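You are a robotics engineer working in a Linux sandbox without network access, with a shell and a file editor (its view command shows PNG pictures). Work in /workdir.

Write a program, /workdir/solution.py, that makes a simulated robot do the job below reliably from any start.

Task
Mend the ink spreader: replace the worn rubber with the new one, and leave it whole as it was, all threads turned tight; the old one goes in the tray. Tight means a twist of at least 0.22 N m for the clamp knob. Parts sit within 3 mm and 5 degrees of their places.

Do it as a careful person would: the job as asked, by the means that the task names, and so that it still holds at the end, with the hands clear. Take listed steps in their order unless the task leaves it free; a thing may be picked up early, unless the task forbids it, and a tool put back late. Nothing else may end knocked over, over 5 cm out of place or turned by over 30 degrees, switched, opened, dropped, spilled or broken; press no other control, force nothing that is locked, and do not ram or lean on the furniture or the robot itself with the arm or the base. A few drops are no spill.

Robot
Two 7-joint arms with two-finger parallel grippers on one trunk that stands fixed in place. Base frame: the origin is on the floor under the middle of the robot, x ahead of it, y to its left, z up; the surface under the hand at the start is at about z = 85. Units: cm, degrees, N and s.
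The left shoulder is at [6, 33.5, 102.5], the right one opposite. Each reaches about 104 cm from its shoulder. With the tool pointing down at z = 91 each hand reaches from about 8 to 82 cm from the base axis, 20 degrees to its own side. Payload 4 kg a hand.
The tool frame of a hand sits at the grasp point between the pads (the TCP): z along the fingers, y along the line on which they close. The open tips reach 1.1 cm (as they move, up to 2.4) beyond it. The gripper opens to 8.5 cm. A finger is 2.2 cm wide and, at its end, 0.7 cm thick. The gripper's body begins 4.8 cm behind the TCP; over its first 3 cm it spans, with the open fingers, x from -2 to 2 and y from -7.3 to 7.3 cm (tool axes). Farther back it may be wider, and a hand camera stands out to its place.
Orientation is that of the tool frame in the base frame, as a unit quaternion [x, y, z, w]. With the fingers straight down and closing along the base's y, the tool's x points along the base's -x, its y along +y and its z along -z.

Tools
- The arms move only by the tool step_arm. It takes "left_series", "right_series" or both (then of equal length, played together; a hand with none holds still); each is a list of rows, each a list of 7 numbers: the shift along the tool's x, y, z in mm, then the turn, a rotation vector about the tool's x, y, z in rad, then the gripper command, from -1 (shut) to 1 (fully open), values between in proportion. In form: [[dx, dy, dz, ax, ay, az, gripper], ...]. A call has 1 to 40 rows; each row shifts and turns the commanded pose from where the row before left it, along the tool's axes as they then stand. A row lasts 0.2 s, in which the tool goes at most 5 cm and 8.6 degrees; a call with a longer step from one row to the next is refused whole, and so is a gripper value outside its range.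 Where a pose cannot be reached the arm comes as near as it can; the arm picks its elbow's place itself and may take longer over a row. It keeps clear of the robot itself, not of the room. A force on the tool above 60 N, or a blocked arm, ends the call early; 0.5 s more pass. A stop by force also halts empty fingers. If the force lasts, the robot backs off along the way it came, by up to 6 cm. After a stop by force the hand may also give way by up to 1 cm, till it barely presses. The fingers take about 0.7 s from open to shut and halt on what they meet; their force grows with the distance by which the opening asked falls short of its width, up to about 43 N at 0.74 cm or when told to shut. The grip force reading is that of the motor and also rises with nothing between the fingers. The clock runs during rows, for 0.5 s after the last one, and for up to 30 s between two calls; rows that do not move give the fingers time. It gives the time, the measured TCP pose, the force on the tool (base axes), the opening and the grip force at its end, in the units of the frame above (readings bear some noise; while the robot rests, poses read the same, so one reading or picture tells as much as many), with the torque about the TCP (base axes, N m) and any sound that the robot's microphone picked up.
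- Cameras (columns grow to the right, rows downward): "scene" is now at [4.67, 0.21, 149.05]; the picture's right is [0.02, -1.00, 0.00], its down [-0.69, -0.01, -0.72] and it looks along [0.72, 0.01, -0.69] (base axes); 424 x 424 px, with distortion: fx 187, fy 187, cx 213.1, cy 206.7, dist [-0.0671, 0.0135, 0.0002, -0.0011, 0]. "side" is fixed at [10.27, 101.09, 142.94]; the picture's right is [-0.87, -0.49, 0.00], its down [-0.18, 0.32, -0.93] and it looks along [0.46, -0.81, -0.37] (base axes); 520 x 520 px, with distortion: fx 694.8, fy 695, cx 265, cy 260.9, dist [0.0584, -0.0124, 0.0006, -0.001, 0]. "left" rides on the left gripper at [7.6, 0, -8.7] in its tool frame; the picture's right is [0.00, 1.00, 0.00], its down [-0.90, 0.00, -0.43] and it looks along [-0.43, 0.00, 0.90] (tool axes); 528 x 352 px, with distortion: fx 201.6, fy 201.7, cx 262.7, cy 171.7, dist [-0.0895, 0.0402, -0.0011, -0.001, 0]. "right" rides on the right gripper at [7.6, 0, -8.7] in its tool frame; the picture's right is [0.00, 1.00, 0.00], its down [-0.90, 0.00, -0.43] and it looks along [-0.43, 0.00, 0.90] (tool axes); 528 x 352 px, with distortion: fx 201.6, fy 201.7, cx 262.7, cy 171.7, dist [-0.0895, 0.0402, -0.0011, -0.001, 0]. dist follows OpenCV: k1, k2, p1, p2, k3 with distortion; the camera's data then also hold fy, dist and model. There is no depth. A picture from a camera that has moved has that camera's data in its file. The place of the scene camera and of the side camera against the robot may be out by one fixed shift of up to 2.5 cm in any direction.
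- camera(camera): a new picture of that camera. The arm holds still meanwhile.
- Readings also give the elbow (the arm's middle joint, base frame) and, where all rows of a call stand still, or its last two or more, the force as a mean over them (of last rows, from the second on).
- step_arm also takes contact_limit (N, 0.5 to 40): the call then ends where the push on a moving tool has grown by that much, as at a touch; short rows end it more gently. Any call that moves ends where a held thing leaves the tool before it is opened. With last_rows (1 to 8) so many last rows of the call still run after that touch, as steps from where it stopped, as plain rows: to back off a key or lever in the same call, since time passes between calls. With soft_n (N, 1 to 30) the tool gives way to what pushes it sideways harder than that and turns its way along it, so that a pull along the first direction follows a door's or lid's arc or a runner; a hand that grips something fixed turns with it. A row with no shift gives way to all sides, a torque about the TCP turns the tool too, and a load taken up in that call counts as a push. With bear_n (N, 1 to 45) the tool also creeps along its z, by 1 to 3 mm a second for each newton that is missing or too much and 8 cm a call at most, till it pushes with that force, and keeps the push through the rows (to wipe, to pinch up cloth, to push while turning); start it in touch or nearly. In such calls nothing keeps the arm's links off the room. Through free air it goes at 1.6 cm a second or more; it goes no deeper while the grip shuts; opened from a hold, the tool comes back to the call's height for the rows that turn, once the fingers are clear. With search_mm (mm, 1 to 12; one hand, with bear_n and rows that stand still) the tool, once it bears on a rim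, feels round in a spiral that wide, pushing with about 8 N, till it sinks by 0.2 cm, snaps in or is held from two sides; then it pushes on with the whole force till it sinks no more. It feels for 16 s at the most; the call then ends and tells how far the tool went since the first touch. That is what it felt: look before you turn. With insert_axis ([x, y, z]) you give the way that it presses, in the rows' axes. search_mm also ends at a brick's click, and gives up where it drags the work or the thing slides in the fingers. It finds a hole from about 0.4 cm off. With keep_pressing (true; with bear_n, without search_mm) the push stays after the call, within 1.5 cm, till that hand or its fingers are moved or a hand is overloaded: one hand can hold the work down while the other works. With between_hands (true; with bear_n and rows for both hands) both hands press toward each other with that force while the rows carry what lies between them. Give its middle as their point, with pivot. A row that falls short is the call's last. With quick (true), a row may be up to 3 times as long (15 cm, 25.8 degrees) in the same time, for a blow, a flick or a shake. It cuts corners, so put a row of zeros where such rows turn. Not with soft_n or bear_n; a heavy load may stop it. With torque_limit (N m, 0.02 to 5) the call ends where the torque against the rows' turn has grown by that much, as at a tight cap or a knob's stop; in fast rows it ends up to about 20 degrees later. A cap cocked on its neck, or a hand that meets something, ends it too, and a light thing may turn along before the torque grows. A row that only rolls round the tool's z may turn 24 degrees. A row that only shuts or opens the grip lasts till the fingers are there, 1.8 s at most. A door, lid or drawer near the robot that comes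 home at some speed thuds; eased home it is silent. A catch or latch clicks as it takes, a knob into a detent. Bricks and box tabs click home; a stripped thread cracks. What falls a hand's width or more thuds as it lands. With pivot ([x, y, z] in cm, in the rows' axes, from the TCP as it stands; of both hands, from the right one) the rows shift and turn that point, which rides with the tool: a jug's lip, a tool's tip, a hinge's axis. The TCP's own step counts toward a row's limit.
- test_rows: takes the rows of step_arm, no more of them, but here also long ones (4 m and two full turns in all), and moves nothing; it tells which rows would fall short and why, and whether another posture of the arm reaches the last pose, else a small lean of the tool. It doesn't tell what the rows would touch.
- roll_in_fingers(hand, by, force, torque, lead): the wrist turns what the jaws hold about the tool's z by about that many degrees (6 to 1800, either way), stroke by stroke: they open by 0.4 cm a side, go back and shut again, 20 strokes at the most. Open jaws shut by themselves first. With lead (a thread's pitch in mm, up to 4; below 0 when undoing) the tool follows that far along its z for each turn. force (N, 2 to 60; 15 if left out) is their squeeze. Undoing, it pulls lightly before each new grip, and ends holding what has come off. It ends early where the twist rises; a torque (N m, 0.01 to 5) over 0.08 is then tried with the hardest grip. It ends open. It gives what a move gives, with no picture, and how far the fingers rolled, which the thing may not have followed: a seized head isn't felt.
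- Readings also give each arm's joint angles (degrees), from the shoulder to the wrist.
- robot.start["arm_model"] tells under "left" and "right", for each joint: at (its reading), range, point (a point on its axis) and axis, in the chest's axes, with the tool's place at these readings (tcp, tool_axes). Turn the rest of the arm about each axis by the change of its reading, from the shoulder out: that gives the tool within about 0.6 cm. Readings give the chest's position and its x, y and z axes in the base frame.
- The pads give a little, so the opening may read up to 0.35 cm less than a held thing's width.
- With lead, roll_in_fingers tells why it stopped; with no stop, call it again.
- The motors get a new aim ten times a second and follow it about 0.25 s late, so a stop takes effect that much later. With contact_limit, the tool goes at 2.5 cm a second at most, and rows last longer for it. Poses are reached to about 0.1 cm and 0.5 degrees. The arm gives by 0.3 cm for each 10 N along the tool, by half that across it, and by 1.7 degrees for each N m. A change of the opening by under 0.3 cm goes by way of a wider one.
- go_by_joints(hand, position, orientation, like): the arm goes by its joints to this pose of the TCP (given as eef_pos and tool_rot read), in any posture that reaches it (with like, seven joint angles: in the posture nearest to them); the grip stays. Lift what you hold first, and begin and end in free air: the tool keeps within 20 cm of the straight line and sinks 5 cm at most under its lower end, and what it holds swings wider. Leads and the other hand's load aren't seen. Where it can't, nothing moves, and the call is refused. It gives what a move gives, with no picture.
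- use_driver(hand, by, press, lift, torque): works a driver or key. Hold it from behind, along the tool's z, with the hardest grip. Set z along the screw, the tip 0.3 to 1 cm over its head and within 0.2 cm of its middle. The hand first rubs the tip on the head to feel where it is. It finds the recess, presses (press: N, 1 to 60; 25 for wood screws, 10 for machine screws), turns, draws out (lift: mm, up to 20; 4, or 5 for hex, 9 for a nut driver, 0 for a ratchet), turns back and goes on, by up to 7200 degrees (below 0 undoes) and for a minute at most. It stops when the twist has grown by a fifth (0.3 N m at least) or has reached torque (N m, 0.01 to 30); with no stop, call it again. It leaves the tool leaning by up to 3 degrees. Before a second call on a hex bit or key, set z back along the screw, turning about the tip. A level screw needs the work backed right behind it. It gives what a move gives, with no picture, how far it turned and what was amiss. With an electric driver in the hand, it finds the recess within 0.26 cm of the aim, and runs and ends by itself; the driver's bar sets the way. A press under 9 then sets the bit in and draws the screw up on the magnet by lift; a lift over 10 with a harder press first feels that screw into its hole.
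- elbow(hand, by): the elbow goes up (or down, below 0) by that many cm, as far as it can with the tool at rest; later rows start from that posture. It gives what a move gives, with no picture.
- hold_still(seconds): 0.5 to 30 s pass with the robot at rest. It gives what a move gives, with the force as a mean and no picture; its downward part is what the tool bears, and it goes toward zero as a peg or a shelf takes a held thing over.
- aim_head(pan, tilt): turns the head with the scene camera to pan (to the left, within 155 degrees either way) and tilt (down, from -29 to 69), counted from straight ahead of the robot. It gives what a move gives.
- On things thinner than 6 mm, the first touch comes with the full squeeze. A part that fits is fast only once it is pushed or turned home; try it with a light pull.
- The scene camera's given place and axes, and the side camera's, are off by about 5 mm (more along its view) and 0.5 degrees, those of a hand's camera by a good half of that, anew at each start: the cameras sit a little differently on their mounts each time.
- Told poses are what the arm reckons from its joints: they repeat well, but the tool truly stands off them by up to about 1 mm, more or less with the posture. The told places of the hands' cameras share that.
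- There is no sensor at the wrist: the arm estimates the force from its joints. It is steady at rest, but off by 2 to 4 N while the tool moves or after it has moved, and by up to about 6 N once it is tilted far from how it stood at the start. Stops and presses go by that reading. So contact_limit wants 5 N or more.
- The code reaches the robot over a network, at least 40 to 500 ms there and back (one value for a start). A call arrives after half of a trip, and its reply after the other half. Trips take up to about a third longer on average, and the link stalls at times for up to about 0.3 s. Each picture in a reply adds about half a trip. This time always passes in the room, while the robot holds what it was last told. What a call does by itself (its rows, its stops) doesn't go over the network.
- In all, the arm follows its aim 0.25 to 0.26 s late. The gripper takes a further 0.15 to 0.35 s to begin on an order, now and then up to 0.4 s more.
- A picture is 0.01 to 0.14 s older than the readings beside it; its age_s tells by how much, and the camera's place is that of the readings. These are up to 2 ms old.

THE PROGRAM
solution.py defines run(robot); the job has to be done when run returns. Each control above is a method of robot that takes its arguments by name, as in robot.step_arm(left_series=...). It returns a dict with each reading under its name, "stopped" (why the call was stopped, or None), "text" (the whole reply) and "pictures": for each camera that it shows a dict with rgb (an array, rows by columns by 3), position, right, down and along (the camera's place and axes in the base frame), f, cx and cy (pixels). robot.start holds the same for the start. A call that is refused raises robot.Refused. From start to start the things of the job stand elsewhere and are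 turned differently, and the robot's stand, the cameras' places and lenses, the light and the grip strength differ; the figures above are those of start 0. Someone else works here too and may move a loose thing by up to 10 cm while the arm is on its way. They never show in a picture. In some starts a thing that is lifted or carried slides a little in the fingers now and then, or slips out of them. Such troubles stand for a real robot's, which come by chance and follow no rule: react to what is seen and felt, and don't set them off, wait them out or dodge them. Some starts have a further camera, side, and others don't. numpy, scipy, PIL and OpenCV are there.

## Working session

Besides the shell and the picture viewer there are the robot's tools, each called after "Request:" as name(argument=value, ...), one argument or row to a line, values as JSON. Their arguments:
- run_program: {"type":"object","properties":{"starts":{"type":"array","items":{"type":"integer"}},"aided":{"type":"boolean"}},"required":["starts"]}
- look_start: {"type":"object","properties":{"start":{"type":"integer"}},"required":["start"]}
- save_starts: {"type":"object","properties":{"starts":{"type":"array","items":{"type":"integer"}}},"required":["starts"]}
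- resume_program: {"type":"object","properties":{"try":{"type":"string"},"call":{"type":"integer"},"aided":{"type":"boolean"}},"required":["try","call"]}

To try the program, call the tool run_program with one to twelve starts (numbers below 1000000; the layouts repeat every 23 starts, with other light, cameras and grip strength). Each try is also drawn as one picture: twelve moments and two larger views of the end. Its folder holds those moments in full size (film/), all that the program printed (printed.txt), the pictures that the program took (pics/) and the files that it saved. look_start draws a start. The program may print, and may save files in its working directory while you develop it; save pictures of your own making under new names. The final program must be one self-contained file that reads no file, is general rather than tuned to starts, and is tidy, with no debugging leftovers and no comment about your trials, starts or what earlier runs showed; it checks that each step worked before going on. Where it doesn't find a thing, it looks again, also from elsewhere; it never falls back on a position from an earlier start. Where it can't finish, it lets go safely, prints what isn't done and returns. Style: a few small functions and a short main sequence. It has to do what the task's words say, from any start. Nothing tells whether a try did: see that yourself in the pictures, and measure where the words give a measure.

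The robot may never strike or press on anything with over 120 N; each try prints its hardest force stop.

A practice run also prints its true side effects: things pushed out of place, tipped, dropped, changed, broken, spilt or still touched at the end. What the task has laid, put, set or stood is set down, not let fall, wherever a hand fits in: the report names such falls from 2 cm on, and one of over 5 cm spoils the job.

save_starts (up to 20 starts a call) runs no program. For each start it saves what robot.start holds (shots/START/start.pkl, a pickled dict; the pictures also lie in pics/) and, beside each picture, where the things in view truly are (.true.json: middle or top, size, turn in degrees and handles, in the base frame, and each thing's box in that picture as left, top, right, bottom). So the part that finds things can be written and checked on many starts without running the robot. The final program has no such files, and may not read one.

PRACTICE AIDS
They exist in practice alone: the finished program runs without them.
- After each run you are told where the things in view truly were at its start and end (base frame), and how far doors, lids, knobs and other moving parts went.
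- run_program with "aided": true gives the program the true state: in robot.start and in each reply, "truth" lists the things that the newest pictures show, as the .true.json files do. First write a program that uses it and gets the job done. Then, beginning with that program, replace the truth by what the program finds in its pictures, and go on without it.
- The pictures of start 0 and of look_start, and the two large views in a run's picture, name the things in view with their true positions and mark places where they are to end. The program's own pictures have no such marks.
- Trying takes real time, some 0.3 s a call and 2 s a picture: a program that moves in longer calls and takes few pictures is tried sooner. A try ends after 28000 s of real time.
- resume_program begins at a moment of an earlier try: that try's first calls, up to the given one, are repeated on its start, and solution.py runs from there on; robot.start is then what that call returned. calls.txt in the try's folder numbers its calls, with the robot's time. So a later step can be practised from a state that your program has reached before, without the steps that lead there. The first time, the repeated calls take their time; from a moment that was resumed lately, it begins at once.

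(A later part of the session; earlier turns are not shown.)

```bash
cd /workdir && cat dev/sol.py
```

```text
"""Mend the ink spreader: knob off, bar off, worn rubber into the tray, new rubber on, bar on, knob tight.

Lengths are in cm, angles in degrees, and poses are 4 x 4 matrices in the base frame. A part's own frame lies in the
middle of its top face, with y along its length and x across it, toward the spreader's handle.
"""
from collections import namedtuple
from dataclasses import dataclass

import cv2
import numpy as np
from scipy.spatial.transform import Rotation


class Mishap(Exception):
    """A step went wrong and may be tried again."""


# ---------------------------------------------------------------- poses

def pose(position=(0, 0, 0), rotvec=(0, 0, 0)):
    T = np.eye(4)
    T[:3, :3], T[:3, 3] = Rotation.from_rotvec(rotvec, degrees=True).as_matrix(), position
    return T


def level(position, yaw=0):
    return pose(position, (0, 0, yaw))


def downward(position, azimuth, lean=0):
    """A tool pose with the fingers down, the camera toward azimuth, and the fingers leaning toward the camera."""
    return level(position, azimuth) @ pose(rotvec=(180, 0, 0)) @ pose(rotvec=(0, lean, 0))


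def nudged(T, by):
    return T @ pose(by[:3], by[3:])


def change(A, B):
    """The shift and the turn, in A's frame, that lead from A to B."""
    T = np.linalg.inv(A) @ B
    return np.r_[T[:3, 3], Rotation.from_matrix(T[:3, :3]).as_rotvec(degrees=True)]


def at_height(T, z):
    return pose((0, 0, z - T[2, 3])) @ T


def apply(T, points):
    return points @ T[:3, :3].T + T[:3, 3]


def wrap(angle, period=360):
    return (angle + period / 2) % period - period / 2


def yaw_of(T):
    return np.degrees(np.arctan2(-T[0, 1], T[1, 1]))


def tilt_of(T):
    return np.degrees(np.arccos(min(T[2, 2], 1)))


def apart(A, B):
    return np.linalg.norm(A[:2, 3] - B[:2, 3])


def tip_reach(opening):
    """How far the fingertips stand out beyond the TCP."""
    return np.sqrt(5.715 ** 2 - (opening / 2 - 0.55) ** 2) - 3.26


# ---------------------------------------------------------------- parts
# An outline is a list of edge points: x, y, z, the outward normal's x and y, and how much lower the visible edge
# lies where that side faces the camera (nan: it gives no clear edge then).

def line(a, b, normal, drop, gap):
    count = int(np.linalg.norm(np.subtract(b, a)) / gap)
    return [[*p, 0, *normal, drop] for p in np.linspace(a, b, count + 2)[1:-1]]


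def rectangle(width, length, drop=np.nan, corner=0.0):
    x, y = width / 2, length / 2
    sides = [line((s * x, corner - y), (s * x, y - corner), (s, 0), drop, 0.4) for s in (-1, 1)]
    ends = [line((corner - x, s * y), (x - corner, s * y), (0, s), drop, 0.25) for s in (-1, 1)]
    return np.vstack(sides + ends)


def strip(width, holes_x):
    ring = [(np.cos(a), np.sin(a)) for a in np.radians(np.arange(0, 360, 30))]
    holes = [[holes_x + 0.35 * c, y + 0.35 * s, 0, -c, -s, 0] for y in (-7, 0, 7) for c, s in ring]
    return np.vstack([rectangle(width, 20), holes])


def star():
    a = np.radians(np.arange(0, 360, 5))
    points = (1.68 + 0.17 * np.cos(6 * a))[:, None] * np.c_[np.sin(a), np.cos(a)]
    dx, dy = (np.roll(points, -1, 0) - np.roll(points, 1, 0)).T
    return np.c_[points, 0 * a, np.c_[-dy, dx] / np.hypot(dx, dy)[:, None], 0 * a + 1.3]


@dataclass(eq=False)
class Part:
    name: str
    outline: np.ndarray
    colour: tuple
    width: float
    length: float
    height: float
    grip_depth: float = 0.7
    period: float = 180  # a turn that leaves its contour the same

    @property
    def contour(self):
        return self.outline[self.outline[:, 5] != 0]


KNOB = Part('clamp knob', star(), (80, 78, 78), 3.2, 3.2, 2.6, grip_depth=1.75, period=60)
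BAR = Part('clamp bar', strip(2.6, 0), (60, 115, 190), 2.6, 20, 1.0, grip_depth=0.8)
WORN = Part('worn rubber', strip(5, 1.2), (135, 105, 88), 5, 20, 0.9)
NEW = Part('new rubber', strip(5, 1.2), (250, 180, 90), 5, 20, 0.9)
PLATE = Part('holder', rectangle(6.2, 20, drop=0.01), (235, 235, 235), 6.2, 20, 0.8)
TRAY = Part('tray', rectangle(8.5, 22.6, drop=2.4, corner=0.8), (210, 70, 65), 8.5, 22.6, 2.4)

RUBBER_ON_PLATE = pose((-1.7, 0, NEW.height))
BAR_ON_RUBBER = pose((1.2, 0, BAR.height))
KNOB_ON_BAR = pose((0, 0, KNOB.height))
STUD = 2.6  # its height over the plate
PITCH = 0.1
TORQUE = 0.4  # N m; well over the 0.22 that count as tight, as the arm's reading is rough
TABLE = 85
NUDGES = [np.zeros(6)] + [np.array([0.17 * np.sin(a), 0.17 * np.cos(a), 0, 0, 0, 0])
                          for a in np.radians([0, 180, 60, 240, 120, 300])]


# ---------------------------------------------------------------- seeing

class View:
    """A picture of a hand's camera, with what the hand and its load hide in it."""

    def __init__(self, picture, tool, opening, mount, load=None):
        self.picture, self.tool, self.opening, self.load = picture, tool, opening, load
        self.rgb = cv2.GaussianBlur(picture['rgb'].astype(np.float32), (0, 0), 0.6)
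        self.told = np.eye(4)
        self.told[:3] = np.transpose([picture[key] for key in ('right', 'down', 'along', 'position')])
        self.eye = nudged(self.told, mount)

    def project(self, points):
        q = (points - self.eye[:3, 3]) @ self.eye[:3, :3]
        x, y = np.moveaxis(np.clip(q[..., :2] / np.maximum(q[..., 2:], 1e-3), -3, 3), -1, 0)
        k1, k2, p1, p2, k3 = self.picture['dist']
        r2 = x * x + y * y
        gain = 1 + r2 * (k1 + r2 * (k2 + r2 * k3))
        u = x * gain + 2 * p1 * x * y + p2 * (r2 + 2 * x * x)
        v = y * gain + 2 * p2 * x * y + p1 * (r2 + 2 * y * y)
        return np.stack([self.picture['f'] * u + self.picture['cx'], self.picture['fy'] * v + self.picture['cy']], -1)

    def sample(self, pixels):
        u, v = np.moveaxis(pixels.astype(np.float32), -1, 0)
        return cv2.remap(self.rgb, u, v, cv2.INTER_LINEAR, borderMode=cv2.BORDER_REPLICATE)

    def crossing(self, points, frame, axis, value):
        """Where the lines of sight cross a plane of a frame, and whether that is in front of the points."""
        eye, q = (apply(np.linalg.inv(frame), p) for p in (self.eye[:3, 3], points))
        share = (value - eye[axis]) / np.minimum(q[..., axis] - eye[axis], -1e-6)
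        return np.moveaxis(eye + share[..., None] * (q - eye), -1, 0), share < 1.02

    def sees(self, points, part=None):
        pixels = self.project(points)
        seen = ((pixels > 4) & (pixels < np.array(self.rgb.shape[1::-1]) - 4)).all(-1)
        gap, tips = self.opening / 2 - 0.15, tip_reach(self.opening)
        for depth in (1.9, 1.1, 0.0, -1.1):
            (_, y, z), ahead = self.crossing(points, self.tool, 0, depth)
            out = np.abs(y) - gap
            finger = (depth < 1.5) & (out < 1.7) & (z < tips + 0.2)
            links = z < tips - 2.8 - 0.6 * np.maximum(out - 2.5, 0)
            seen &= ~(ahead & ((out > 0) & (finger | links) | (z < -4.6)))
        if self.load and self.load[0] is not part:
            held, T = self.load
            for depth in (0, -held.height):
                (x, y, _), ahead = self.crossing(points, T, 2, depth)
                seen &= ~(ahead & (np.abs(x) < held.width / 2 + 0.3) & (np.abs(y) < held.length / 2 + 0.3))
        return seen


def likeness(rgb, colour):
    """From 0 to 1: how much pixels look like a colour, mainly by their hue."""
    total, wanted = rgb.sum(-1) + 1, sum(colour)
    hue = np.linalg.norm(rgb / total[..., None] - np.divide(colour, wanted), axis=-1)
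    return np.exp(-(hue / 0.11) ** 2 - np.log(total / wanted) ** 2)


def shade(rgb, part):
    """What a part's edges are sought in: the colours, or for the tray, with its many inner edges, only the redness."""
    return 300 * np.clip(1 - rgb[..., 1:2] / (rgb[..., :1] + 10), 0.25, 0.5) if part is TRAY else rgb


def colour_match(view, part, T):
    """How well the picture has the part's colour just inside its contour."""
    points = apply(T, part.contour[:, :3] - 0.3 * part.contour[:, [3, 4, 2]])
    seen = view.sees(points, part)
    return likeness(view.sample(view.project(points)[None])[0], part.colour)[seen].sum() / max(seen.sum(), 5)


Edges = namedtuple('Edges', 'points normals outward pixels found')


def find_edges(view, part, T, reach):
    """The outline points in sight, their normals in the picture, and the first edge met outward along each."""
    local, normal = part.outline[:, :3].copy(), part.outline[:, [3, 4, 2]]
    to_eye = apply(np.linalg.inv(T), view.eye[:3, 3]) - local
    facing = (normal * to_eye).sum(1) > 0.03 * np.linalg.norm(to_eye, axis=1)
    local[facing, 2] -= part.outline[facing, 5]
    keep = ~np.isnan(local[:, 2])
    keep[keep] = view.sees(apply(T, local[keep]), part)
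    local, normal = local[keep], normal[keep]
    if not keep.any():
        return Edges(local, normal, local[:, :2], local[:, :2], keep[keep])
    pixels = view.project(apply(T, local))
    along = view.project(apply(T, local + 0.02 * np.cross([0, 0, 1], normal))) - pixels
    along /= np.linalg.norm(along, axis=1)[:, None] + 1e-9
    out = np.c_[along[:, 1], -along[:, 0]]
    steps = np.arange(-reach - 1, reach + 1.01, 0.25)
    rays = pixels[:, None] + steps[:, None] * out[:, None]
    profile = shade(sum(view.sample(rays + side * along[:, None]) for side in (-0.8, 0, 0.8)) / 3, part)
    slope = np.linalg.norm(profile[:, 6:] - profile[:, :-6], axis=2)
    a, b, c = slope[:, :-2], slope[:, 1:-1], slope[:, 2:]
    peaks = (b >= a) & (b > c) & (b > 7) & (b > 0.45 * slope.max(1, keepdims=True))
    first = np.arange(len(local)), peaks.argmax(1)
    shift = steps[4:-4][first[1]] + 0.125 * (a - c)[first] / np.minimum((a - 2 * b + c)[first], -1e-6)
    return Edges(local, normal, out, pixels + shift[:, None] * out, peaks.any(1))


def misses(view, T, edges):
    return ((view.project(apply(T, edges.points)) - edges.pixels) * edges.outward).sum(1)[edges.found]


def solve(residuals, x, spread, scale):
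    """Robust least squares, with a prior of the given spread round zero."""
    prior = 1 / np.square(spread)
    for _ in range(3):
        r = residuals(x)
        J = np.transpose([(residuals(x + 1e-3 * e) - r) / 1e-3 for e in np.eye(len(x))])
        weighted = J.T / (1 + (r / scale) ** 2) ** 2
        x = x - np.linalg.solve(weighted @ J + np.diag(prior), weighted @ r + prior * x)
    return x


FLAT = (1, 1, 1e-3, 1e-3, 1e-3, 10)
FREE = (1, 1, 1, 5, 0.3, 10)


def fit(view, part, guess, spread=FLAT):
    """The pose near a guess that best explains the part's edges, and the shares that agree across and along it."""
    x = np.zeros(6)
    for reach in (5, 3, 2.5):
        edges = find_edges(view, part, nudged(guess, x), reach)
        x = solve(lambda trial: misses(view, nudged(guess, trial), edges), x, spread, reach / 2.5)
    T, weights = nudged(guess, x), edges.normals[:, :2] ** 2
    agreeing = weights[edges.found][np.abs(misses(view, T, edges)) < 1.2].sum(0)
    return T, agreeing / np.maximum(weights.sum(0), (part.outline[:, 3:5] ** 2).sum(0) / 3)


def best_fit(view, part, guesses, spread):
    """The best fit from any of the guesses, and a rating of its edges and colour from 0 to 1."""
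    def rate(T, shares):
        return T, np.sqrt(shares.prod()) * min(1, 0.2 + 1.6 * colour_match(view, part, T))

    return max((rate(*fit(view, part, guess, spread)) for guess in guesses), key=lambda rated: rated[1])


def candidates(view, part, centre, radius, count=6, cell=0.2):
    """Level poses round centre at which the part's contour and colour best match the picture seen from above."""
    half = int((np.hypot(part.width, part.length) / 2 + 1) / cell)
    ticks = np.arange(-half - int(radius / cell), half + int(radius / cell) + 1) * cell
    points = centre + np.stack([*np.meshgrid(ticks, ticks), np.zeros((len(ticks),) * 2)], -1)
    rgb, seen = view.sample(view.project(points)), view.sees(points, part)
    down, across = np.gradient(shade(rgb, part), axis=(0, 1))
    gradient = across + 1j * down
    edge = seen * (gradient ** 2).sum(-1) / ((np.abs(gradient) ** 2).sum(-1) + 12 ** 2)
    maps = [cv2.GaussianBlur(np.float32(m), (0, 0), 0.8)
            for m in (edge.real, edge.imag, seen * likeness(rgb, part.colour))]

    def stamp(spots, values):
        kernel = np.zeros((2 * half + 1,) * 2, complex)
        np.add.at(kernel, tuple(np.int32(np.round([spots.imag / cell, spots.real / cell])) + half), values)
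        return kernel / len(spots)

    scores, yaws = [], np.arange(0, part.period, 3 if part.length > 10 else 10)
    for yaw in yaws:
        spots, normals = (part.contour[:, [0, 3]] + 1j * part.contour[:, [1, 4]]).T * np.exp(1j * np.radians(yaw))
        rim = stamp(spots, normals ** 2)
        kernels = rim.real, rim.imag, (stamp(spots - 0.3 * normals, 1) - stamp(spots + 0.6 * normals, 0.5)).real
        scores.append(sum(cv2.matchTemplate(m, np.float32(k), cv2.TM_CCORR) for m, k in zip(maps, kernels)))
    best, turns, points = np.max(scores, 0), yaws[np.argmax(scores, 0)], points[half:-half, half:-half]
    for _ in range(count):
        row, column = np.unravel_index(best.argmax(), best.shape)
        yield level(points[row, column], turns[row, column])
        cv2.circle(best, (int(column), int(row)), int(1.2 / cell), 0, -1)


def search(view, part, guess, radius, spread=FLAT, pitches=(0,)):
    """The part's best pose within radius of a guess and at about its height, and a rating."""
    guesses = []
    for T in candidates(view, part, guess[:3, 3], radius):
        T = level(T[:3, 3], yaw_of(guess) + wrap(yaw_of(T) - yaw_of(guess), part.period))
        half_turns = (0, 180) if part in (WORN, NEW) else (0,)
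        guesses += [T @ level((0, 0, 0), turn) @ pose(rotvec=(pitch, 0, 0)) for turn in half_turns for pitch in pitches]
    return best_fit(view, part, guesses, spread)


def spot(view, part, guess, radius=12):
    """The part's pose, or None. If it doesn't clearly lie level at the guess's height, other ways to lie are tried."""
    T, rating = search(view, part, guess, radius)
    if rating < 0.75:
        others = [search(view, part, pose((0, 0, rise)) @ guess, radius, FREE, (0, -7, 7)) for rise in range(-3, 4)]
        other, other_rating = max(others, key=lambda rated: rated[1])
        if other_rating > rating + 0.1:
            T, rating = other, other_rating
    return T if rating > 0.5 else None


def follow(view, part, T):
    """The pose of a held part that was at T and may have slid or swung in the fingers."""
    spread = FLAT if part is KNOB else FREE
    seen, rating = best_fit(view, part, [T], spread)
    if rating < 0.65:
        along, down = (T[:3, :3].T @ view.tool[:3, :3])[:, [0, 2]].T
        turns = [(0, 0, a) for a in (-20, 0, 20)] if part is KNOB else [(a, 0, 0) for a in range(-15, 16, 5)]
        guesses = [T @ pose(slide * along + sink * down, turn)
                   for slide in np.arange(-1.2, 1.3, 0.4) for sink in ((0,) if part is KNOB else (0, 0.4)) for turn in turns]
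        seen, rating = max([(seen, rating + 0.05), best_fit(view, part, guesses, spread)], key=lambda rated: rated[1])
< truncated lines 335-497 >
... def park(self, hand):
        rest = downward((42, 36 * hand.side, TABLE + 22), hand.home)
        if apart(hand.tool, rest) > 2:
            self.travel(hand, rest)

    def plan(self, part, poses, hands=None):
        """The hand, and its tool pose in the part's frame, that reach the part at all these poses most easily."""
        def strain(option):
            hand, grasp, lean = option
            tools = [self.aloft(part, T) @ grasp for T in poses]
            return 0.01 * abs(lean) + sum(
                max(hand.span(T) - hand.REACH, 0) + 0.002 * hand.span(T) + 0.001 * abs(hand.azimuth(T) - hand.home)
                + 10 * (abs(hand.azimuth(T) - hand.middle) > 160) for T in tools)

        tips = pose((0, 0, -tip_reach(part.width)))
        options = [(hand, downward((0, 0, abs(np.radians(lean)) - part.grip_depth), turn, lean) @ tips, lean)
                   for hand in hands or self.hands for turn in np.arange(90, 450, part.period)
                   for lean in ((0,) if part is KNOB else range(-16, 17, 4))]
        return min(options, key=strain)[:2]

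    def leads(self, part):
        """Places to look for a part: where it was last seen, then whatever is like it in views of the whole bench."""
        if part in self.at:
            yield self.at[part]
        side = np.sign(self.at[part][1, 3]) if part in self.at else 1 if part is TRAY else -1
        for x, y in ((54, 8), (54, -8), (54, 28), (54, -28), (44, 18), (44, -18)):
            hand = self.use(self.hands[0 if y * side > 0 else 1])
            self.travel(hand, downward((x, y * side, self.board + 15), 180, -20))
            T, rating = search(hand.look(), part, level((x + 10, y * side, self.board + 2)), 35)
            if rating > 0.3:
                yield T

    def locate(self, part, hand=None):
        """Find a part and measure its pose from straight above."""
        twin = self.at.get({WORN: NEW, NEW: WORN}.get(part))
        for guess in self.leads(part):
            for _ in range(3):
                looker, grasp = self.plan(part, [guess], hand and [hand])
                height = self.cruise + (3 if part is TRAY else 0)
                self.travel(self.use(looker), at_height(level(guess[:3, 3], yaw_of(guess)) @ grasp, height))
                T = spot(looker.look(), part, guess)
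                if T is None or (twin is not None and apart(T, twin) < 2):
                    break
                if apart(T, guess) < 1.5:
                    self.at[part] = T
                    return T
                guess = T
        raise Mishap(f'the {part.name} is nowhere to be seen')

    def straddle(self, part, goals=()):
        """Bring open fingers down on both sides of a part, with a hand that can take it on to the goals."""
        self.locate(part, self.plan(part, [self.at[part], *goals])[0])
        hand, grasp = self.plan(part, [self.at[part], *goals])
        above = pose((0, 0, part.grip_depth + 0.5))
        self.use(hand).width = part.width + 1.3
        hand.reach(at_height(self.at[part] @ grasp, max(self.cruise, hand.tool[2, 3])), tolerance=0.5)
        hand.lower(above @ self.at[part] @ grasp, 0.4, step=0.5)
        T, shares = fit(hand.look(), part, self.at[part])
        if shares.mean() < 0.45 or apart(T, self.at[part]) > 0.5:
            raise Mishap(f'the {part.name} is no longer where it was seen')
        self.at[part] = T
        hand.reach(above @ T @ grasp)
        if hand.lower(T @ grasp, 0.35) > 0.45:
            raise Mishap(f'the fingers met something beside the {part.name}')
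        return hand

    def fetch(self, part, goals=()):
        """Pick a part up, unless it is in a hand already, and lift it to carrying height."""
        hand = next((hand for hand in self.hands if hand.part is part), None)
        if hand is None:
            hand = self.straddle(part, goals)
            hand.open_to(0)
            if not hand.grips(part):
                raise Mishap(f'the fingers did not close on the {part.name}')
            hand.part, hand.origin, hand.hold = part, self.at[part], np.linalg.inv(hand.tool) @ self.at[part]
        hand.rise(hand.tool[2, 3] + self.aloft(part, hand.load)[2, 3] - hand.load[2, 3], step=0.5)
        hand.look()
        return hand

    def release(self, hand, gap=1.0):
        self.at[hand.part] = hand.load
        hand.open_to(hand.part.width + gap)
        hand.rise(self.cruise)

    def put_back(self, hand):
        hand.bring(self.aloft(hand.part, hand.load))
        hand.bring(self.aloft(hand.part, hand.origin))
        hand.set_down(hand.origin)
        self.release(hand)

    def tidy_hands(self):
        """After a mishap: note where a lost part fell, and lift empty fingers out of the way."""
        for hand in self.hands:
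            if hand.part and not hand.grips(hand.part):
                self.at[hand.part] = level((*hand.load[:2, 3], self.board + hand.part.height), yaw_of(hand.load))
                hand.part = None
            elif not hand.part and hand.width == 0:
                hand.open_to(min(hand.reading('opening') + 1.3, 8.5))
            if not hand.part:
                hand.rise(self.cruise)


# ---------------------------------------------------------------- the steps

def survey(bench):
    """Find the things, feel the spreader's height, and calibrate both hand cameras on the clamp bar."""
    bench.locate(TRAY)
    bench.locate(NEW)
    bar = bench.locate(BAR)
    hand = bench.plan(KNOB, [bar])[0]
    bench.use(hand).width = 1.0
    top = downward(apply(bar, np.array([0, 0, KNOB.height + tip_reach(1.0)])), hand.home)
    hand.reach(pose((0, 0, 2)) @ top, tolerance=0.3)
    if not 0.3 < hand.lower(pose((0, 0, -1.5)) @ top, 0) < 3:
        raise Mishap('the clamp knob was not felt on the bar')
    bar = at_height(bar, hand.tool[2, 3] - tip_reach(1.0) - KNOB.height)
    bench.board = bar[2, 3] - BAR.height - WORN.height - PLATE.height
    for looker in sorted(bench.hands, key=lambda other: other is not hand):
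        views = []
        for turn, lean, rise in ((-90, 0, 1), (90, 0, 1), (0, 30, 0), (0, 0, 0)):
            place = (*bar[:2, 3], bench.cruise + rise)
            bench.travel(bench.use(looker), downward(place, looker.home + turn * looker.side, lean))
            views.append(looker.look())
        mount, bar, error = calibrate(views, bar)
        if error > 0.8:
            raise Mishap(f'the {looker.name} camera could not be calibrated')
        looker.mount = mount
    ways = [bar @ level((0, 0, 0), turn) for turn in (0, 180)]
    bench.at[BAR] = bar = max(ways, key=lambda T: colour_match(views[-1], PLATE, T @ pose((1.8, 0, -1.9))))
    bench.at[KNOB] = bar @ KNOB_ON_BAR
    bench.at[WORN] = bar @ np.linalg.inv(BAR_ON_RUBBER)
    bench.at[PLATE] = bench.at[WORN] @ np.linalg.inv(RUBBER_ON_PLATE)


def undo_knob(bench):
    knob = bench.locate(KNOB)
    if apart(knob, bench.at[BAR]) > 1:
        return
    hand = bench.straddle(KNOB)
    hold = np.linalg.inv(hand.tool) @ bench.at[KNOB]
    for _ in range(3):
        hand.roll(-1800, torque=0.8)
        bench.at[KNOB] = hand.tool @ hold
        if 'come off' in (hand.reply['stopped'] or '') and hand.grips(KNOB):
            hand.part, hand.hold, hand.origin, hand.width = KNOB, hold, bench.at[KNOB], 0
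            return
    raise Mishap('the clamp knob does not come off')


def lay_aside(bench, part):
    """Set a part down on the board in front of the holder, clear of the other things."""
    def clearance(T):
        others = np.vstack([apply(P, other.contour[:, :3]) for other, P in bench.at.items() if other is not part])
        return min(np.linalg.norm((others - point)[:, :2], axis=1).min() for point in apply(T, part.contour[:, :3]))

    side = bench.plan(KNOB, [bench.at[PLATE]])[0].side
    offsets = (16, -16, 24, -24) if part is KNOB else (0, -22, 22)
    spots = [at_height(bench.at[PLATE] @ pose((-9, y * side, 0)), bench.board + part.height) for y in offsets]
    goal = max(spots, key=lambda T: min(clearance(T), 2.5))
    hand = bench.fetch(part, [] if part is KNOB else [goal])
    if part is KNOB:
        goal = level(goal[:3, 3], yaw_of(hand.load) + hand.home - hand.azimuth(hand.tool))
    hand.bring(bench.aloft(part, goal))
    if hand.set_down(goal) > 0.6:
        raise Mishap(f'something lies where the {part.name} was to be put')
    bench.release(hand)


def scrap_worn_rubber(bench):
    """The fingers can't open deep in the tray, so they hold the rubber by its upper edge and let go just inside."""
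    def inside(T):
        return (np.abs(change(bench.at[TRAY], T)[:2]) < 2.5).all() and T[2, 3] < bench.at[TRAY][2, 3] - 0.3

    def aligned(tray, T):
        return level(tray[:3, 3], yaw_of(T) + wrap(yaw_of(tray) - yaw_of(T), 180))

    if not any(hand.part for hand in bench.hands) and inside(bench.locate(WORN)):
        return
    hand = bench.fetch(WORN, [aligned(bench.at[TRAY], bench.at[WORN])])
    for back, along in ((7.5, 2), (7.5, 9), (7.5, -5), (14, 2)):
        toward_camera = hand.tool[:3, 0] * [1, 1, 0]
        beside = pose(along * toward_camera - [back, 0, 0]) @ bench.aloft(WORN, aligned(bench.at[TRAY], hand.load))
        tray, rating = search(hand.bring(beside), TRAY, at_height(bench.at[TRAY], bench.board + TRAY.height), 12)
        if rating > 0.55:
            break
    else:
        raise Mishap('the tray is not to be seen')
    bench.at[TRAY], goal = tray, aligned(tray, hand.load)
    seen, shares = fit(hand.bring(bench.aloft(WORN, goal)), TRAY, tray)
    if shares[0] < 0.3 or apart(seen, tray) > 0.6:
        raise Mishap('the tray is no longer where it was seen')
    tool = goal @ np.linalg.inv(hand.hold)
    tips = tool[2, 3] + tip_reach(WORN.width) * tool[2, 2] - abs(tool[2, 0])
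    if hand.lower(pose((0, 0, tray[2, 3] - 0.65 - tips)) @ tool, 0.3) > 0.3:
        raise Mishap('the worn rubber met the rim of the tray')
    bench.release(hand, gap=0.6)
    bench.at[WORN] = at_height(goal, bench.board + 0.4 + WORN.height)
    if not inside(bench.locate(WORN, hand)):
        raise Mishap('the worn rubber does not lie in the tray')


def seat(bench, part, base, place):
    """Put a strip over the stud and the pins, feeling round for them if it doesn't go down at once."""
    hand = bench.plan(part, [bench.at[part], bench.at[base] @ place])[0]
    if not hand.part:
        bench.locate(base, hand)
    goal = bench.at[base] @ place
    hand = bench.fetch(part, [goal if part is NEW else nearest_way(goal, bench.at[part])])
    goal = goal if part is NEW else nearest_way(goal, hand.load)
    for nudge in NUDGES:
        aim = nudged(goal, nudge)
        seen, shares = fit(hand.bring(bench.aloft(part, aim)), base, bench.at[base])
        if shares[0] < 0.3 or apart(seen, bench.at[base]) > 0.8:
            break
        hand.reach(pose((0, 0, -0.6)) @ bench.aloft(part, aim) @ np.linalg.inv(hand.hold), tolerance=0.06)
        if hand.set_down(aim) < 0.45:
            bench.release(hand)
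            bench.at[part] = goal
            if np.abs(change(goal, bench.locate(part, hand)) / [0.4, 0.4, 0.4, 3, 3, 3]).max() > 1:
                raise Mishap(f'the {part.name} does not lie in its place')
            return
    bench.put_back(hand)
    raise Mishap(f'the {part.name} did not go over the pins')


def nearest_way(goal, T):
    return goal @ level((0, 0, 0), 180 * round((yaw_of(T) - yaw_of(goal)) / 180))


def catches(hand):
    """Press the knob on the stud, give it half a turn and try it with a light pull; undo the turn if it is loose."""
    def half_turn(way):
        axis = -way * hand.hold[:3, 2]
        hand.play([np.r_[PITCH / 2 * axis, 180 * axis] / 22] * 22, pivot=hand.hold[:3, 3].tolist())

    hand.move(pose((0, 0, -0.15)) @ hand.tool)
    half_turn(1)
    pressed = hand.tool
    hand.move(pose((0, 0, 0.6)) @ pressed, step=0.15)
    caught = hand.tool[2, 3] - pressed[2, 3] < 0.28
    hand.move(pose((0, 0, -0.45)) @ hand.tool, step=0.15) if caught else half_turn(-1)
    return caught


def start_knob(bench):
    hand = bench.fetch(KNOB)
    top = bench.board + PLATE.height + STUD + KNOB.height - 0.05
    yaw = yaw_of(hand.load) + hand.middle + 100 * hand.side * hand.side - 10 - hand.azimuth(hand.tool)
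    for nudge in NUDGES:
        view = hand.bring(bench.aloft(KNOB, level(bench.at[BAR][:3, 3], yaw)))
        bar, shares = fit(view, BAR, bench.at[BAR])
        if shares.mean() < 0.35 or apart(bar, bench.at[BAR]) > 0.8:
            break
        aim = nudged(level((*(bar if shares.min() > 0.6 else bench.at[BAR])[:2, 3], top), yaw), nudge)
        hand.reach(pose((0, 0, 0.5)) @ aim @ np.linalg.inv(hand.hold), tolerance=0.06)
        if not -0.7 < hand.lower(pose((0, 0, -1)) @ aim @ np.linalg.inv(hand.hold), 0, step=0.2) - 1 < 0.9:
            break
        hand.hold = np.linalg.inv(hand.tool) @ at_height(hand.load, top)
        if catches(hand):
            return bench.release(hand, gap=1.3)
    bench.put_back(hand)
    bench.locate(BAR, hand)
    raise Mishap('the clamp knob did not catch its thread')


def tighten_knob(bench):
    """Turn the knob home; it is tight when it has run down to the bar and a fresh grip hardly turns it any more."""
    hand = bench.straddle(KNOB)
    for _ in range(6):
        before = hand.tool[2, 3]
        hand.roll(1800, torque=TORQUE)
        bench.at[KNOB] = pose((0, 0, hand.tool[2, 3] - before)) @ bench.at[KNOB]
        if 'twist' in (hand.reply['stopped'] or '') and hand.reply['fingers rolled'] < 45:
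            break
    else:
        raise Mishap('the clamp knob does not get tight')
    bench.at[KNOB] = bench.at[BAR] @ KNOB_ON_BAR
    if apart(bench.locate(KNOB, hand), bench.at[BAR]) > 0.45:
        raise Mishap('the clamp knob does not sit on the bar')


STEPS = (
    ('find the parts', survey),
    ('undo the clamp knob', undo_knob),
    ('lay the clamp knob aside', lambda bench: lay_aside(bench, KNOB)),
    ('take the clamp bar off', lambda bench: lay_aside(bench, BAR)),
    ('put the worn rubber in the tray', scrap_worn_rubber),
    ('fit the new rubber', lambda bench: seat(bench, NEW, PLATE, RUBBER_ON_PLATE)),
    ('fit the clamp bar', lambda bench: seat(bench, BAR, NEW, BAR_ON_RUBBER)),
    ('start the clamp knob on its thread', start_knob),
    ('tighten the clamp knob', tighten_knob),
)


def persist(bench, step, tries=5):
    for _ in range(tries):
        try:
            step(bench)
            return True
        except Mishap as mishap:
            print(f'Trouble: {mishap}.')
            bench.tidy_hands()
    return False


def let_go(bench):
    for hand in bench.hands:
        if hand.part:
            bench.put_back(hand)
    for hand in bench.hands:
        bench.park(hand)


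def run(robot):
    bench = Bench(robot)
    for done, (_, step) in enumerate(STEPS):
        if not persist(bench, step):
            print('Not done:', '; '.join(name for name, _ in STEPS[done:]) + '.')
            break
    else:
        print('The spreader is mended.')
    persist(bench, let_go)
```

```bash
cd /workdir && cat dev/wrap.py; ls runs | tail -20; ls dev; ls runs/016_start0
```

```text
# ======== development wrapper
import pickle, sys, traceback
_run, _LOG, _F = run, [], open('trace.txt', 'w')
def _p(*a): print(*a, file=_F, flush=True)
def _s(T): return '[%.2f %.2f %.2f | %.1f %.1f]' % (*T[:3, 3], yaw_of(T), tilt_of(T))
def _who():
    return '<'.join(f.name for f in traceback.extract_stack()[::-1] if f.name[0] not in '_<' and f.name not in ('run', 'persist', 'play', 'call'))[:70]
class _Robot:
    def __init__(s, r): s.r, s.start, s.Refused, s.n = r, r.start, r.Refused, 0
    def __getattr__(s, name):
        def call(**kw):
            r = getattr(s.r, name)(**kw); s.n += 1
            if name == 'camera':
                s.truth = {t['name']: t for t in r.get('truth', []) if 'centre' in t}
                return r
            h = kw.get('hand') or ('left' if 'left_series' in kw else 'right')
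            T = pose(r[h + '_eef_pos'], Rotation.from_quat(r[h + '_tool_rot']).as_rotvec(degrees=True))
            _p('%3d t%.0f %s %s az %.1f op %.2f F %s Mz %s %s %s %s' % (s.n, r['t'], h[0], r[h + '_eef_pos'], (yaw_of(T) - 180) % 360, r[h + '_opening'], r[h + '_contact_force'], r[h + '_moment'][2], _who(), (r['stopped'] or '')[:90], r.get('fingers rolled', '')),
               [l for l in r['text'].splitlines() if 'sound' in l or 'heard' in l or 'short' in l] or '')
            return r
        return call
_look = Hand.look
def _look2(self):
    view = _look(self)
    _LOG.append(dict(n=self.robot.n, who=_who(), cam=self.name, picture=view.picture, tool=view.tool, opening=view.opening, mount=self.mount, load=view.load and (view.load[0].name, view.load[1]), truth=self.robot.truth))
    with open('log.pkl', 'ab') as f: pickle.dump(_LOG.pop(), f)
    _p('%3d PIC %s' % (self.robot.n, _who()), ('load ' + _s(view.load[1]) + ' hold ' + str(np.round(change(pose(rotvec=(180, 0, 0)), self.hold), 2).tolist())) if view.load else '',
       '| T', ' '.join('%s %s %s/%s' % (n.split()[-1 if n[0] in 'cs' else 0], t['centre'], t['yaw'] + 90, t['tilt']) for n, t in self.robot.truth.items() if n in ('clamp knob', 'clamp bar', 'worn rubber', 'new rubber', 'spreader holder', 'tray')))
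    return view
Hand.look = _look2
_depth = [0]
def _trace(name):
    f = globals()[name]
    def g(view, part, *a, **k):
        _depth[0] += 1
        try: r = f(view, part, *a, **k)
        finally: _depth[0] -= 1
        top = _depth[0] == 0
        if name == 'calibrate': _p('      calibrate', np.round(r[0], 2).tolist(), _s(r[1]), round(r[2], 2))
        elif name in ('spot', 'follow'):
            if r is None: _p('      spot', part.name, None)
        elif top or (_depth[0] == 1 and name != 'fit' and 'calibrate' not in [x.name for x in traceback.extract_stack()]): _p('      %s %s %s %s' % (name, part.name, _s(r[0]), np.round(r[1], 2)))
        return r
    globals()[name] = g
for _n in ('fit', 'best_fit', 'search', 'spot', 'follow', 'calibrate'): _trace(_n)
_print = print
def print(*a, **k):
    _print(*a, **k)
    if 'file' not in k: _print('!!!', *a, file=_F, flush=True)
def run(robot):
    _run(_Robot(robot))
005_start0
006_start0
007_start0
008_start0
008_start5
008_start6
008_start8
009_start0
010_start0
011_start0
012_start0
013_start0
014_start0
015_start0
016_start0
016_start1
016_start2
016_start5
016_start6
016_start8
a.png
aided1.py
aided_lib.py
b.png
col.py
d2.py
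data.py
lib0.py
mont.py
show.py
sol.py
summ.py
t.py
t2.py
vis0.py
vision.py
wrap.py
calls.txt
film
film.png
log.pkl
pics
printed.txt
solution.py
trace.txt
```

```bash
cd /workdir && sed -n 330,500p dev/sol.py
```

```text
        turns = [(0, 0, a) for a in (-20, 0, 20)] if part is KNOB else [(a, 0, 0) for a in range(-15, 16, 5)]
        guesses = [T @ pose(slide * along + sink * down, turn)
                   for slide in np.arange(-1.2, 1.3, 0.4) for sink in ((0,) if part is KNOB else (0, 0.4)) for turn in turns]
        seen, rating = max([(seen, rating + 0.05), best_fit(view, part, guesses, spread)], key=lambda rated: rated[1])
    return seen if rating > 0.35 else T


def calibrate(views, bar):
    """The camera's offset on its mount, the bar's pose and the worst view's error in pixels, from views of the bar."""
    def errors(x):
        for view in views:
            view.eye = nudged(view.told, x[:6])
        return [misses(view, nudged(bar, x[6:]), found) for view, found in zip(views, edges)]

    x = np.zeros(12)
    edges = [find_edges(view, BAR, search(view, BAR, bar, 1.5, FREE)[0], 2.5) for view in views]
    for scale in (10, 4, 2, 1.5, 1, 1):
        x = solve(lambda trial: np.concatenate(errors(trial)), x, (0.3,) * 6 + FLAT, scale)
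        worst = max(np.median(np.abs(e)) if len(e) > 20 else np.inf for e in errors(x))
        if scale <= 2:
            edges = [find_edges(view, BAR, nudged(bar, x[6:]), 2 + scale) for view in views]
    return x[:6], nudged(bar, x[6:]), worst


# ---------------------------------------------------------------- one hand

class Hand:
    REACH = 72.3  # from the shoulder to the wrist
    WRIST = 30.95  # from the wrist to the TCP

    def __init__(self, robot, name):
        self.robot, self.name, self.reply = robot, name, robot.start
        self.side = 1 if name == 'left' else -1
        self.shoulder = np.array([6, 33.5 * self.side, 102.5])
        self.home = 180 + 90 * self.side  # the azimuth for ordinary work, camera inward
        self.middle = 180 + 160 * self.side  # the azimuth halfway along the wrist's roll
        self.width, self.mount = 8.5, np.zeros(6)
        self.part = self.hold = self.origin = None  # the load, its pose in the tool frame, and where it came from

    def reading(self, key):
        return self.reply[f'{self.name}_{key}']

    @property
    def tool(self):
        return pose(self.reading('eef_pos'), Rotation.from_quat(self.reading('tool_rot')).as_rotvec(degrees=True))

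    @property
    def load(self):
        return self.tool @ self.hold

    def azimuth(self, tool, offset=0):
        return self.middle + offset + wrap(yaw_of(tool) - 180 - self.middle - offset)

    def span(self, tool):
        return np.linalg.norm(tool[:3, 3] - self.WRIST * tool[:3, 2] - self.shoulder)

    def within_reach(self, tool):
        inward = (self.shoulder - tool[:3, 3]) * [1, 1, 0]
        for _ in range(100):
            if self.span(tool) > self.REACH + 0.5:
                tool = pose(0.3 * inward / np.linalg.norm(inward)) @ tool
        return tool

    def grips(self, part):
        return -0.45 < self.reading('opening') - part.width < 0.7

    def play(self, steps, **options):
        """Run steps of shift (cm) and turn (degrees) in the tool frame, and notice a load that gets lost."""
        rows = [[*map(float, 10 * s[:3]), *map(float, np.radians(s[3:])), self.width / 4.25 - 1] for s in steps]
        for first in range(0, len(rows), 40):
            self.reply = self.robot.step_arm(**{f'{self.name}_series': rows[first:first + 40]}, **options)
            if self.part and not self.grips(self.part):
                raise Mishap(f'the {self.part.name} slipped out of the fingers')
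            if self.reply['stopped']:
                break

    def move(self, goal, step=3.0, **options):
        """Go straight to a tool pose, rolling the way that the wrist allows."""
        ends = []
        for T, offset in ((self.tool, -self.side * self.reading('joint angles')[6]), (goal, 0)):
            azimuth = self.azimuth(T, offset)
            ends.append(np.r_[T[:3, 3], azimuth, change(downward(T[:3, 3], azimuth), T)[3:]])
        way = ends[1] - ends[0]
        count = int(max(np.linalg.norm(way[:3]) / step, (abs(way[3]) + np.linalg.norm(way[4:])) / 8)) + 1
        path = [downward(s[:3], s[3]) @ pose(rotvec=s[4:]) for s in np.linspace(*ends, count + 1)]
        self.play([change(a, b) for a, b in zip(path, path[1:])], **options)

    def reach(self, goal, tolerance=0.1, step=2.5):
        for _ in range(3):
            self.move(goal, step)
            error = change(self.tool, goal)
            if np.linalg.norm(error[:3]) < tolerance and np.linalg.norm(error[3:]) < 8 * tolerance:
                break

    def lower(self, goal, slack, step=0.25):
        """Go down to a tool pose gently; tells how far above it the hand was stopped. Beyond slack it tries twice."""
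        for _ in range(2):
            self.move(goal, step, contact_limit=6)
            short = self.tool[2, 3] - goal[2, 3]
            if short < slack:
                break
        return short

    def rise(self, z, step=1.0):
        if self.tool[2, 3] < z - 0.2:
            self.move(at_height(self.tool, z), step)

    def open_to(self, width):
        self.width, self.part = width, None
        self.play([np.zeros(6)])

    def roll(self, by, **options):
        self.reply = self.robot.roll_in_fingers(hand=self.name, by=by, lead=10 * PITCH * np.sign(by), force=30, **options)
        self.width = min(self.reading('opening'), 8.5)

    def look(self):
        """Take a picture, and from it bring the load's pose in the fingers up to date."""
        picture = self.robot.camera(camera=self.name)['pictures'][self.name]
        view = View(picture, self.tool, self.reading('opening'), self.mount)
        if self.part:
            view.load = self.part, follow(view, self.part, self.load)
            self.hold = np.linalg.inv(self.tool) @ view.load[1]
        return view

    def bring(self, goal):
        """Take the load to a pose, allowing for any slide in the fingers; gives the picture taken there."""
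        for _ in range(3):
            self.reach(goal @ np.linalg.inv(self.hold), step=2.0)
            before, view = self.hold, self.look()
            if np.abs(change(before, self.hold) / [1, 1, 1, 8, 8, 8]).max() < 0.3:
                break
        return view

    def set_down(self, goal):
        """Lower the load onto a pose; tells how far above it it came to rest."""
        return self.lower(pose((0, 0, -0.4)) @ goal @ np.linalg.inv(self.hold), 0.85) - 0.4


# ---------------------------------------------------------------- both hands and what they know of the bench

class Bench:
    def __init__(self, robot):
        self.hands = Hand(robot, 'left'), Hand(robot, 'right')
        self.at = {}  # where each part was last seen
        self.board = TABLE + 1.2  # height of the board's top

    @property
    def cruise(self):
        """The TCP height at which empty hands travel and look."""
        return self.board + 9.3

    def aloft(self, part, T):
        """A pose of the part above T, just high enough to pass over the stud."""
        return level((*T[:2, 3], self.board + PLATE.height + STUD + 1 + part.height), yaw_of(T))

    def use(self, hand):
        for other in self.hands:
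            if other is not hand:
                self.park(other)
        return hand

    def travel(self, hand, goal):
        hand.rise(self.cruise)
        hand.width = 8.5
        hand.reach(hand.within_reach(goal), tolerance=1, step=3.5)

    def park(self, hand):
        rest = downward((42, 36 * hand.side, TABLE + 22), hand.home)
        if apart(hand.tool, rest) > 2:
            self.travel(hand, rest)
```

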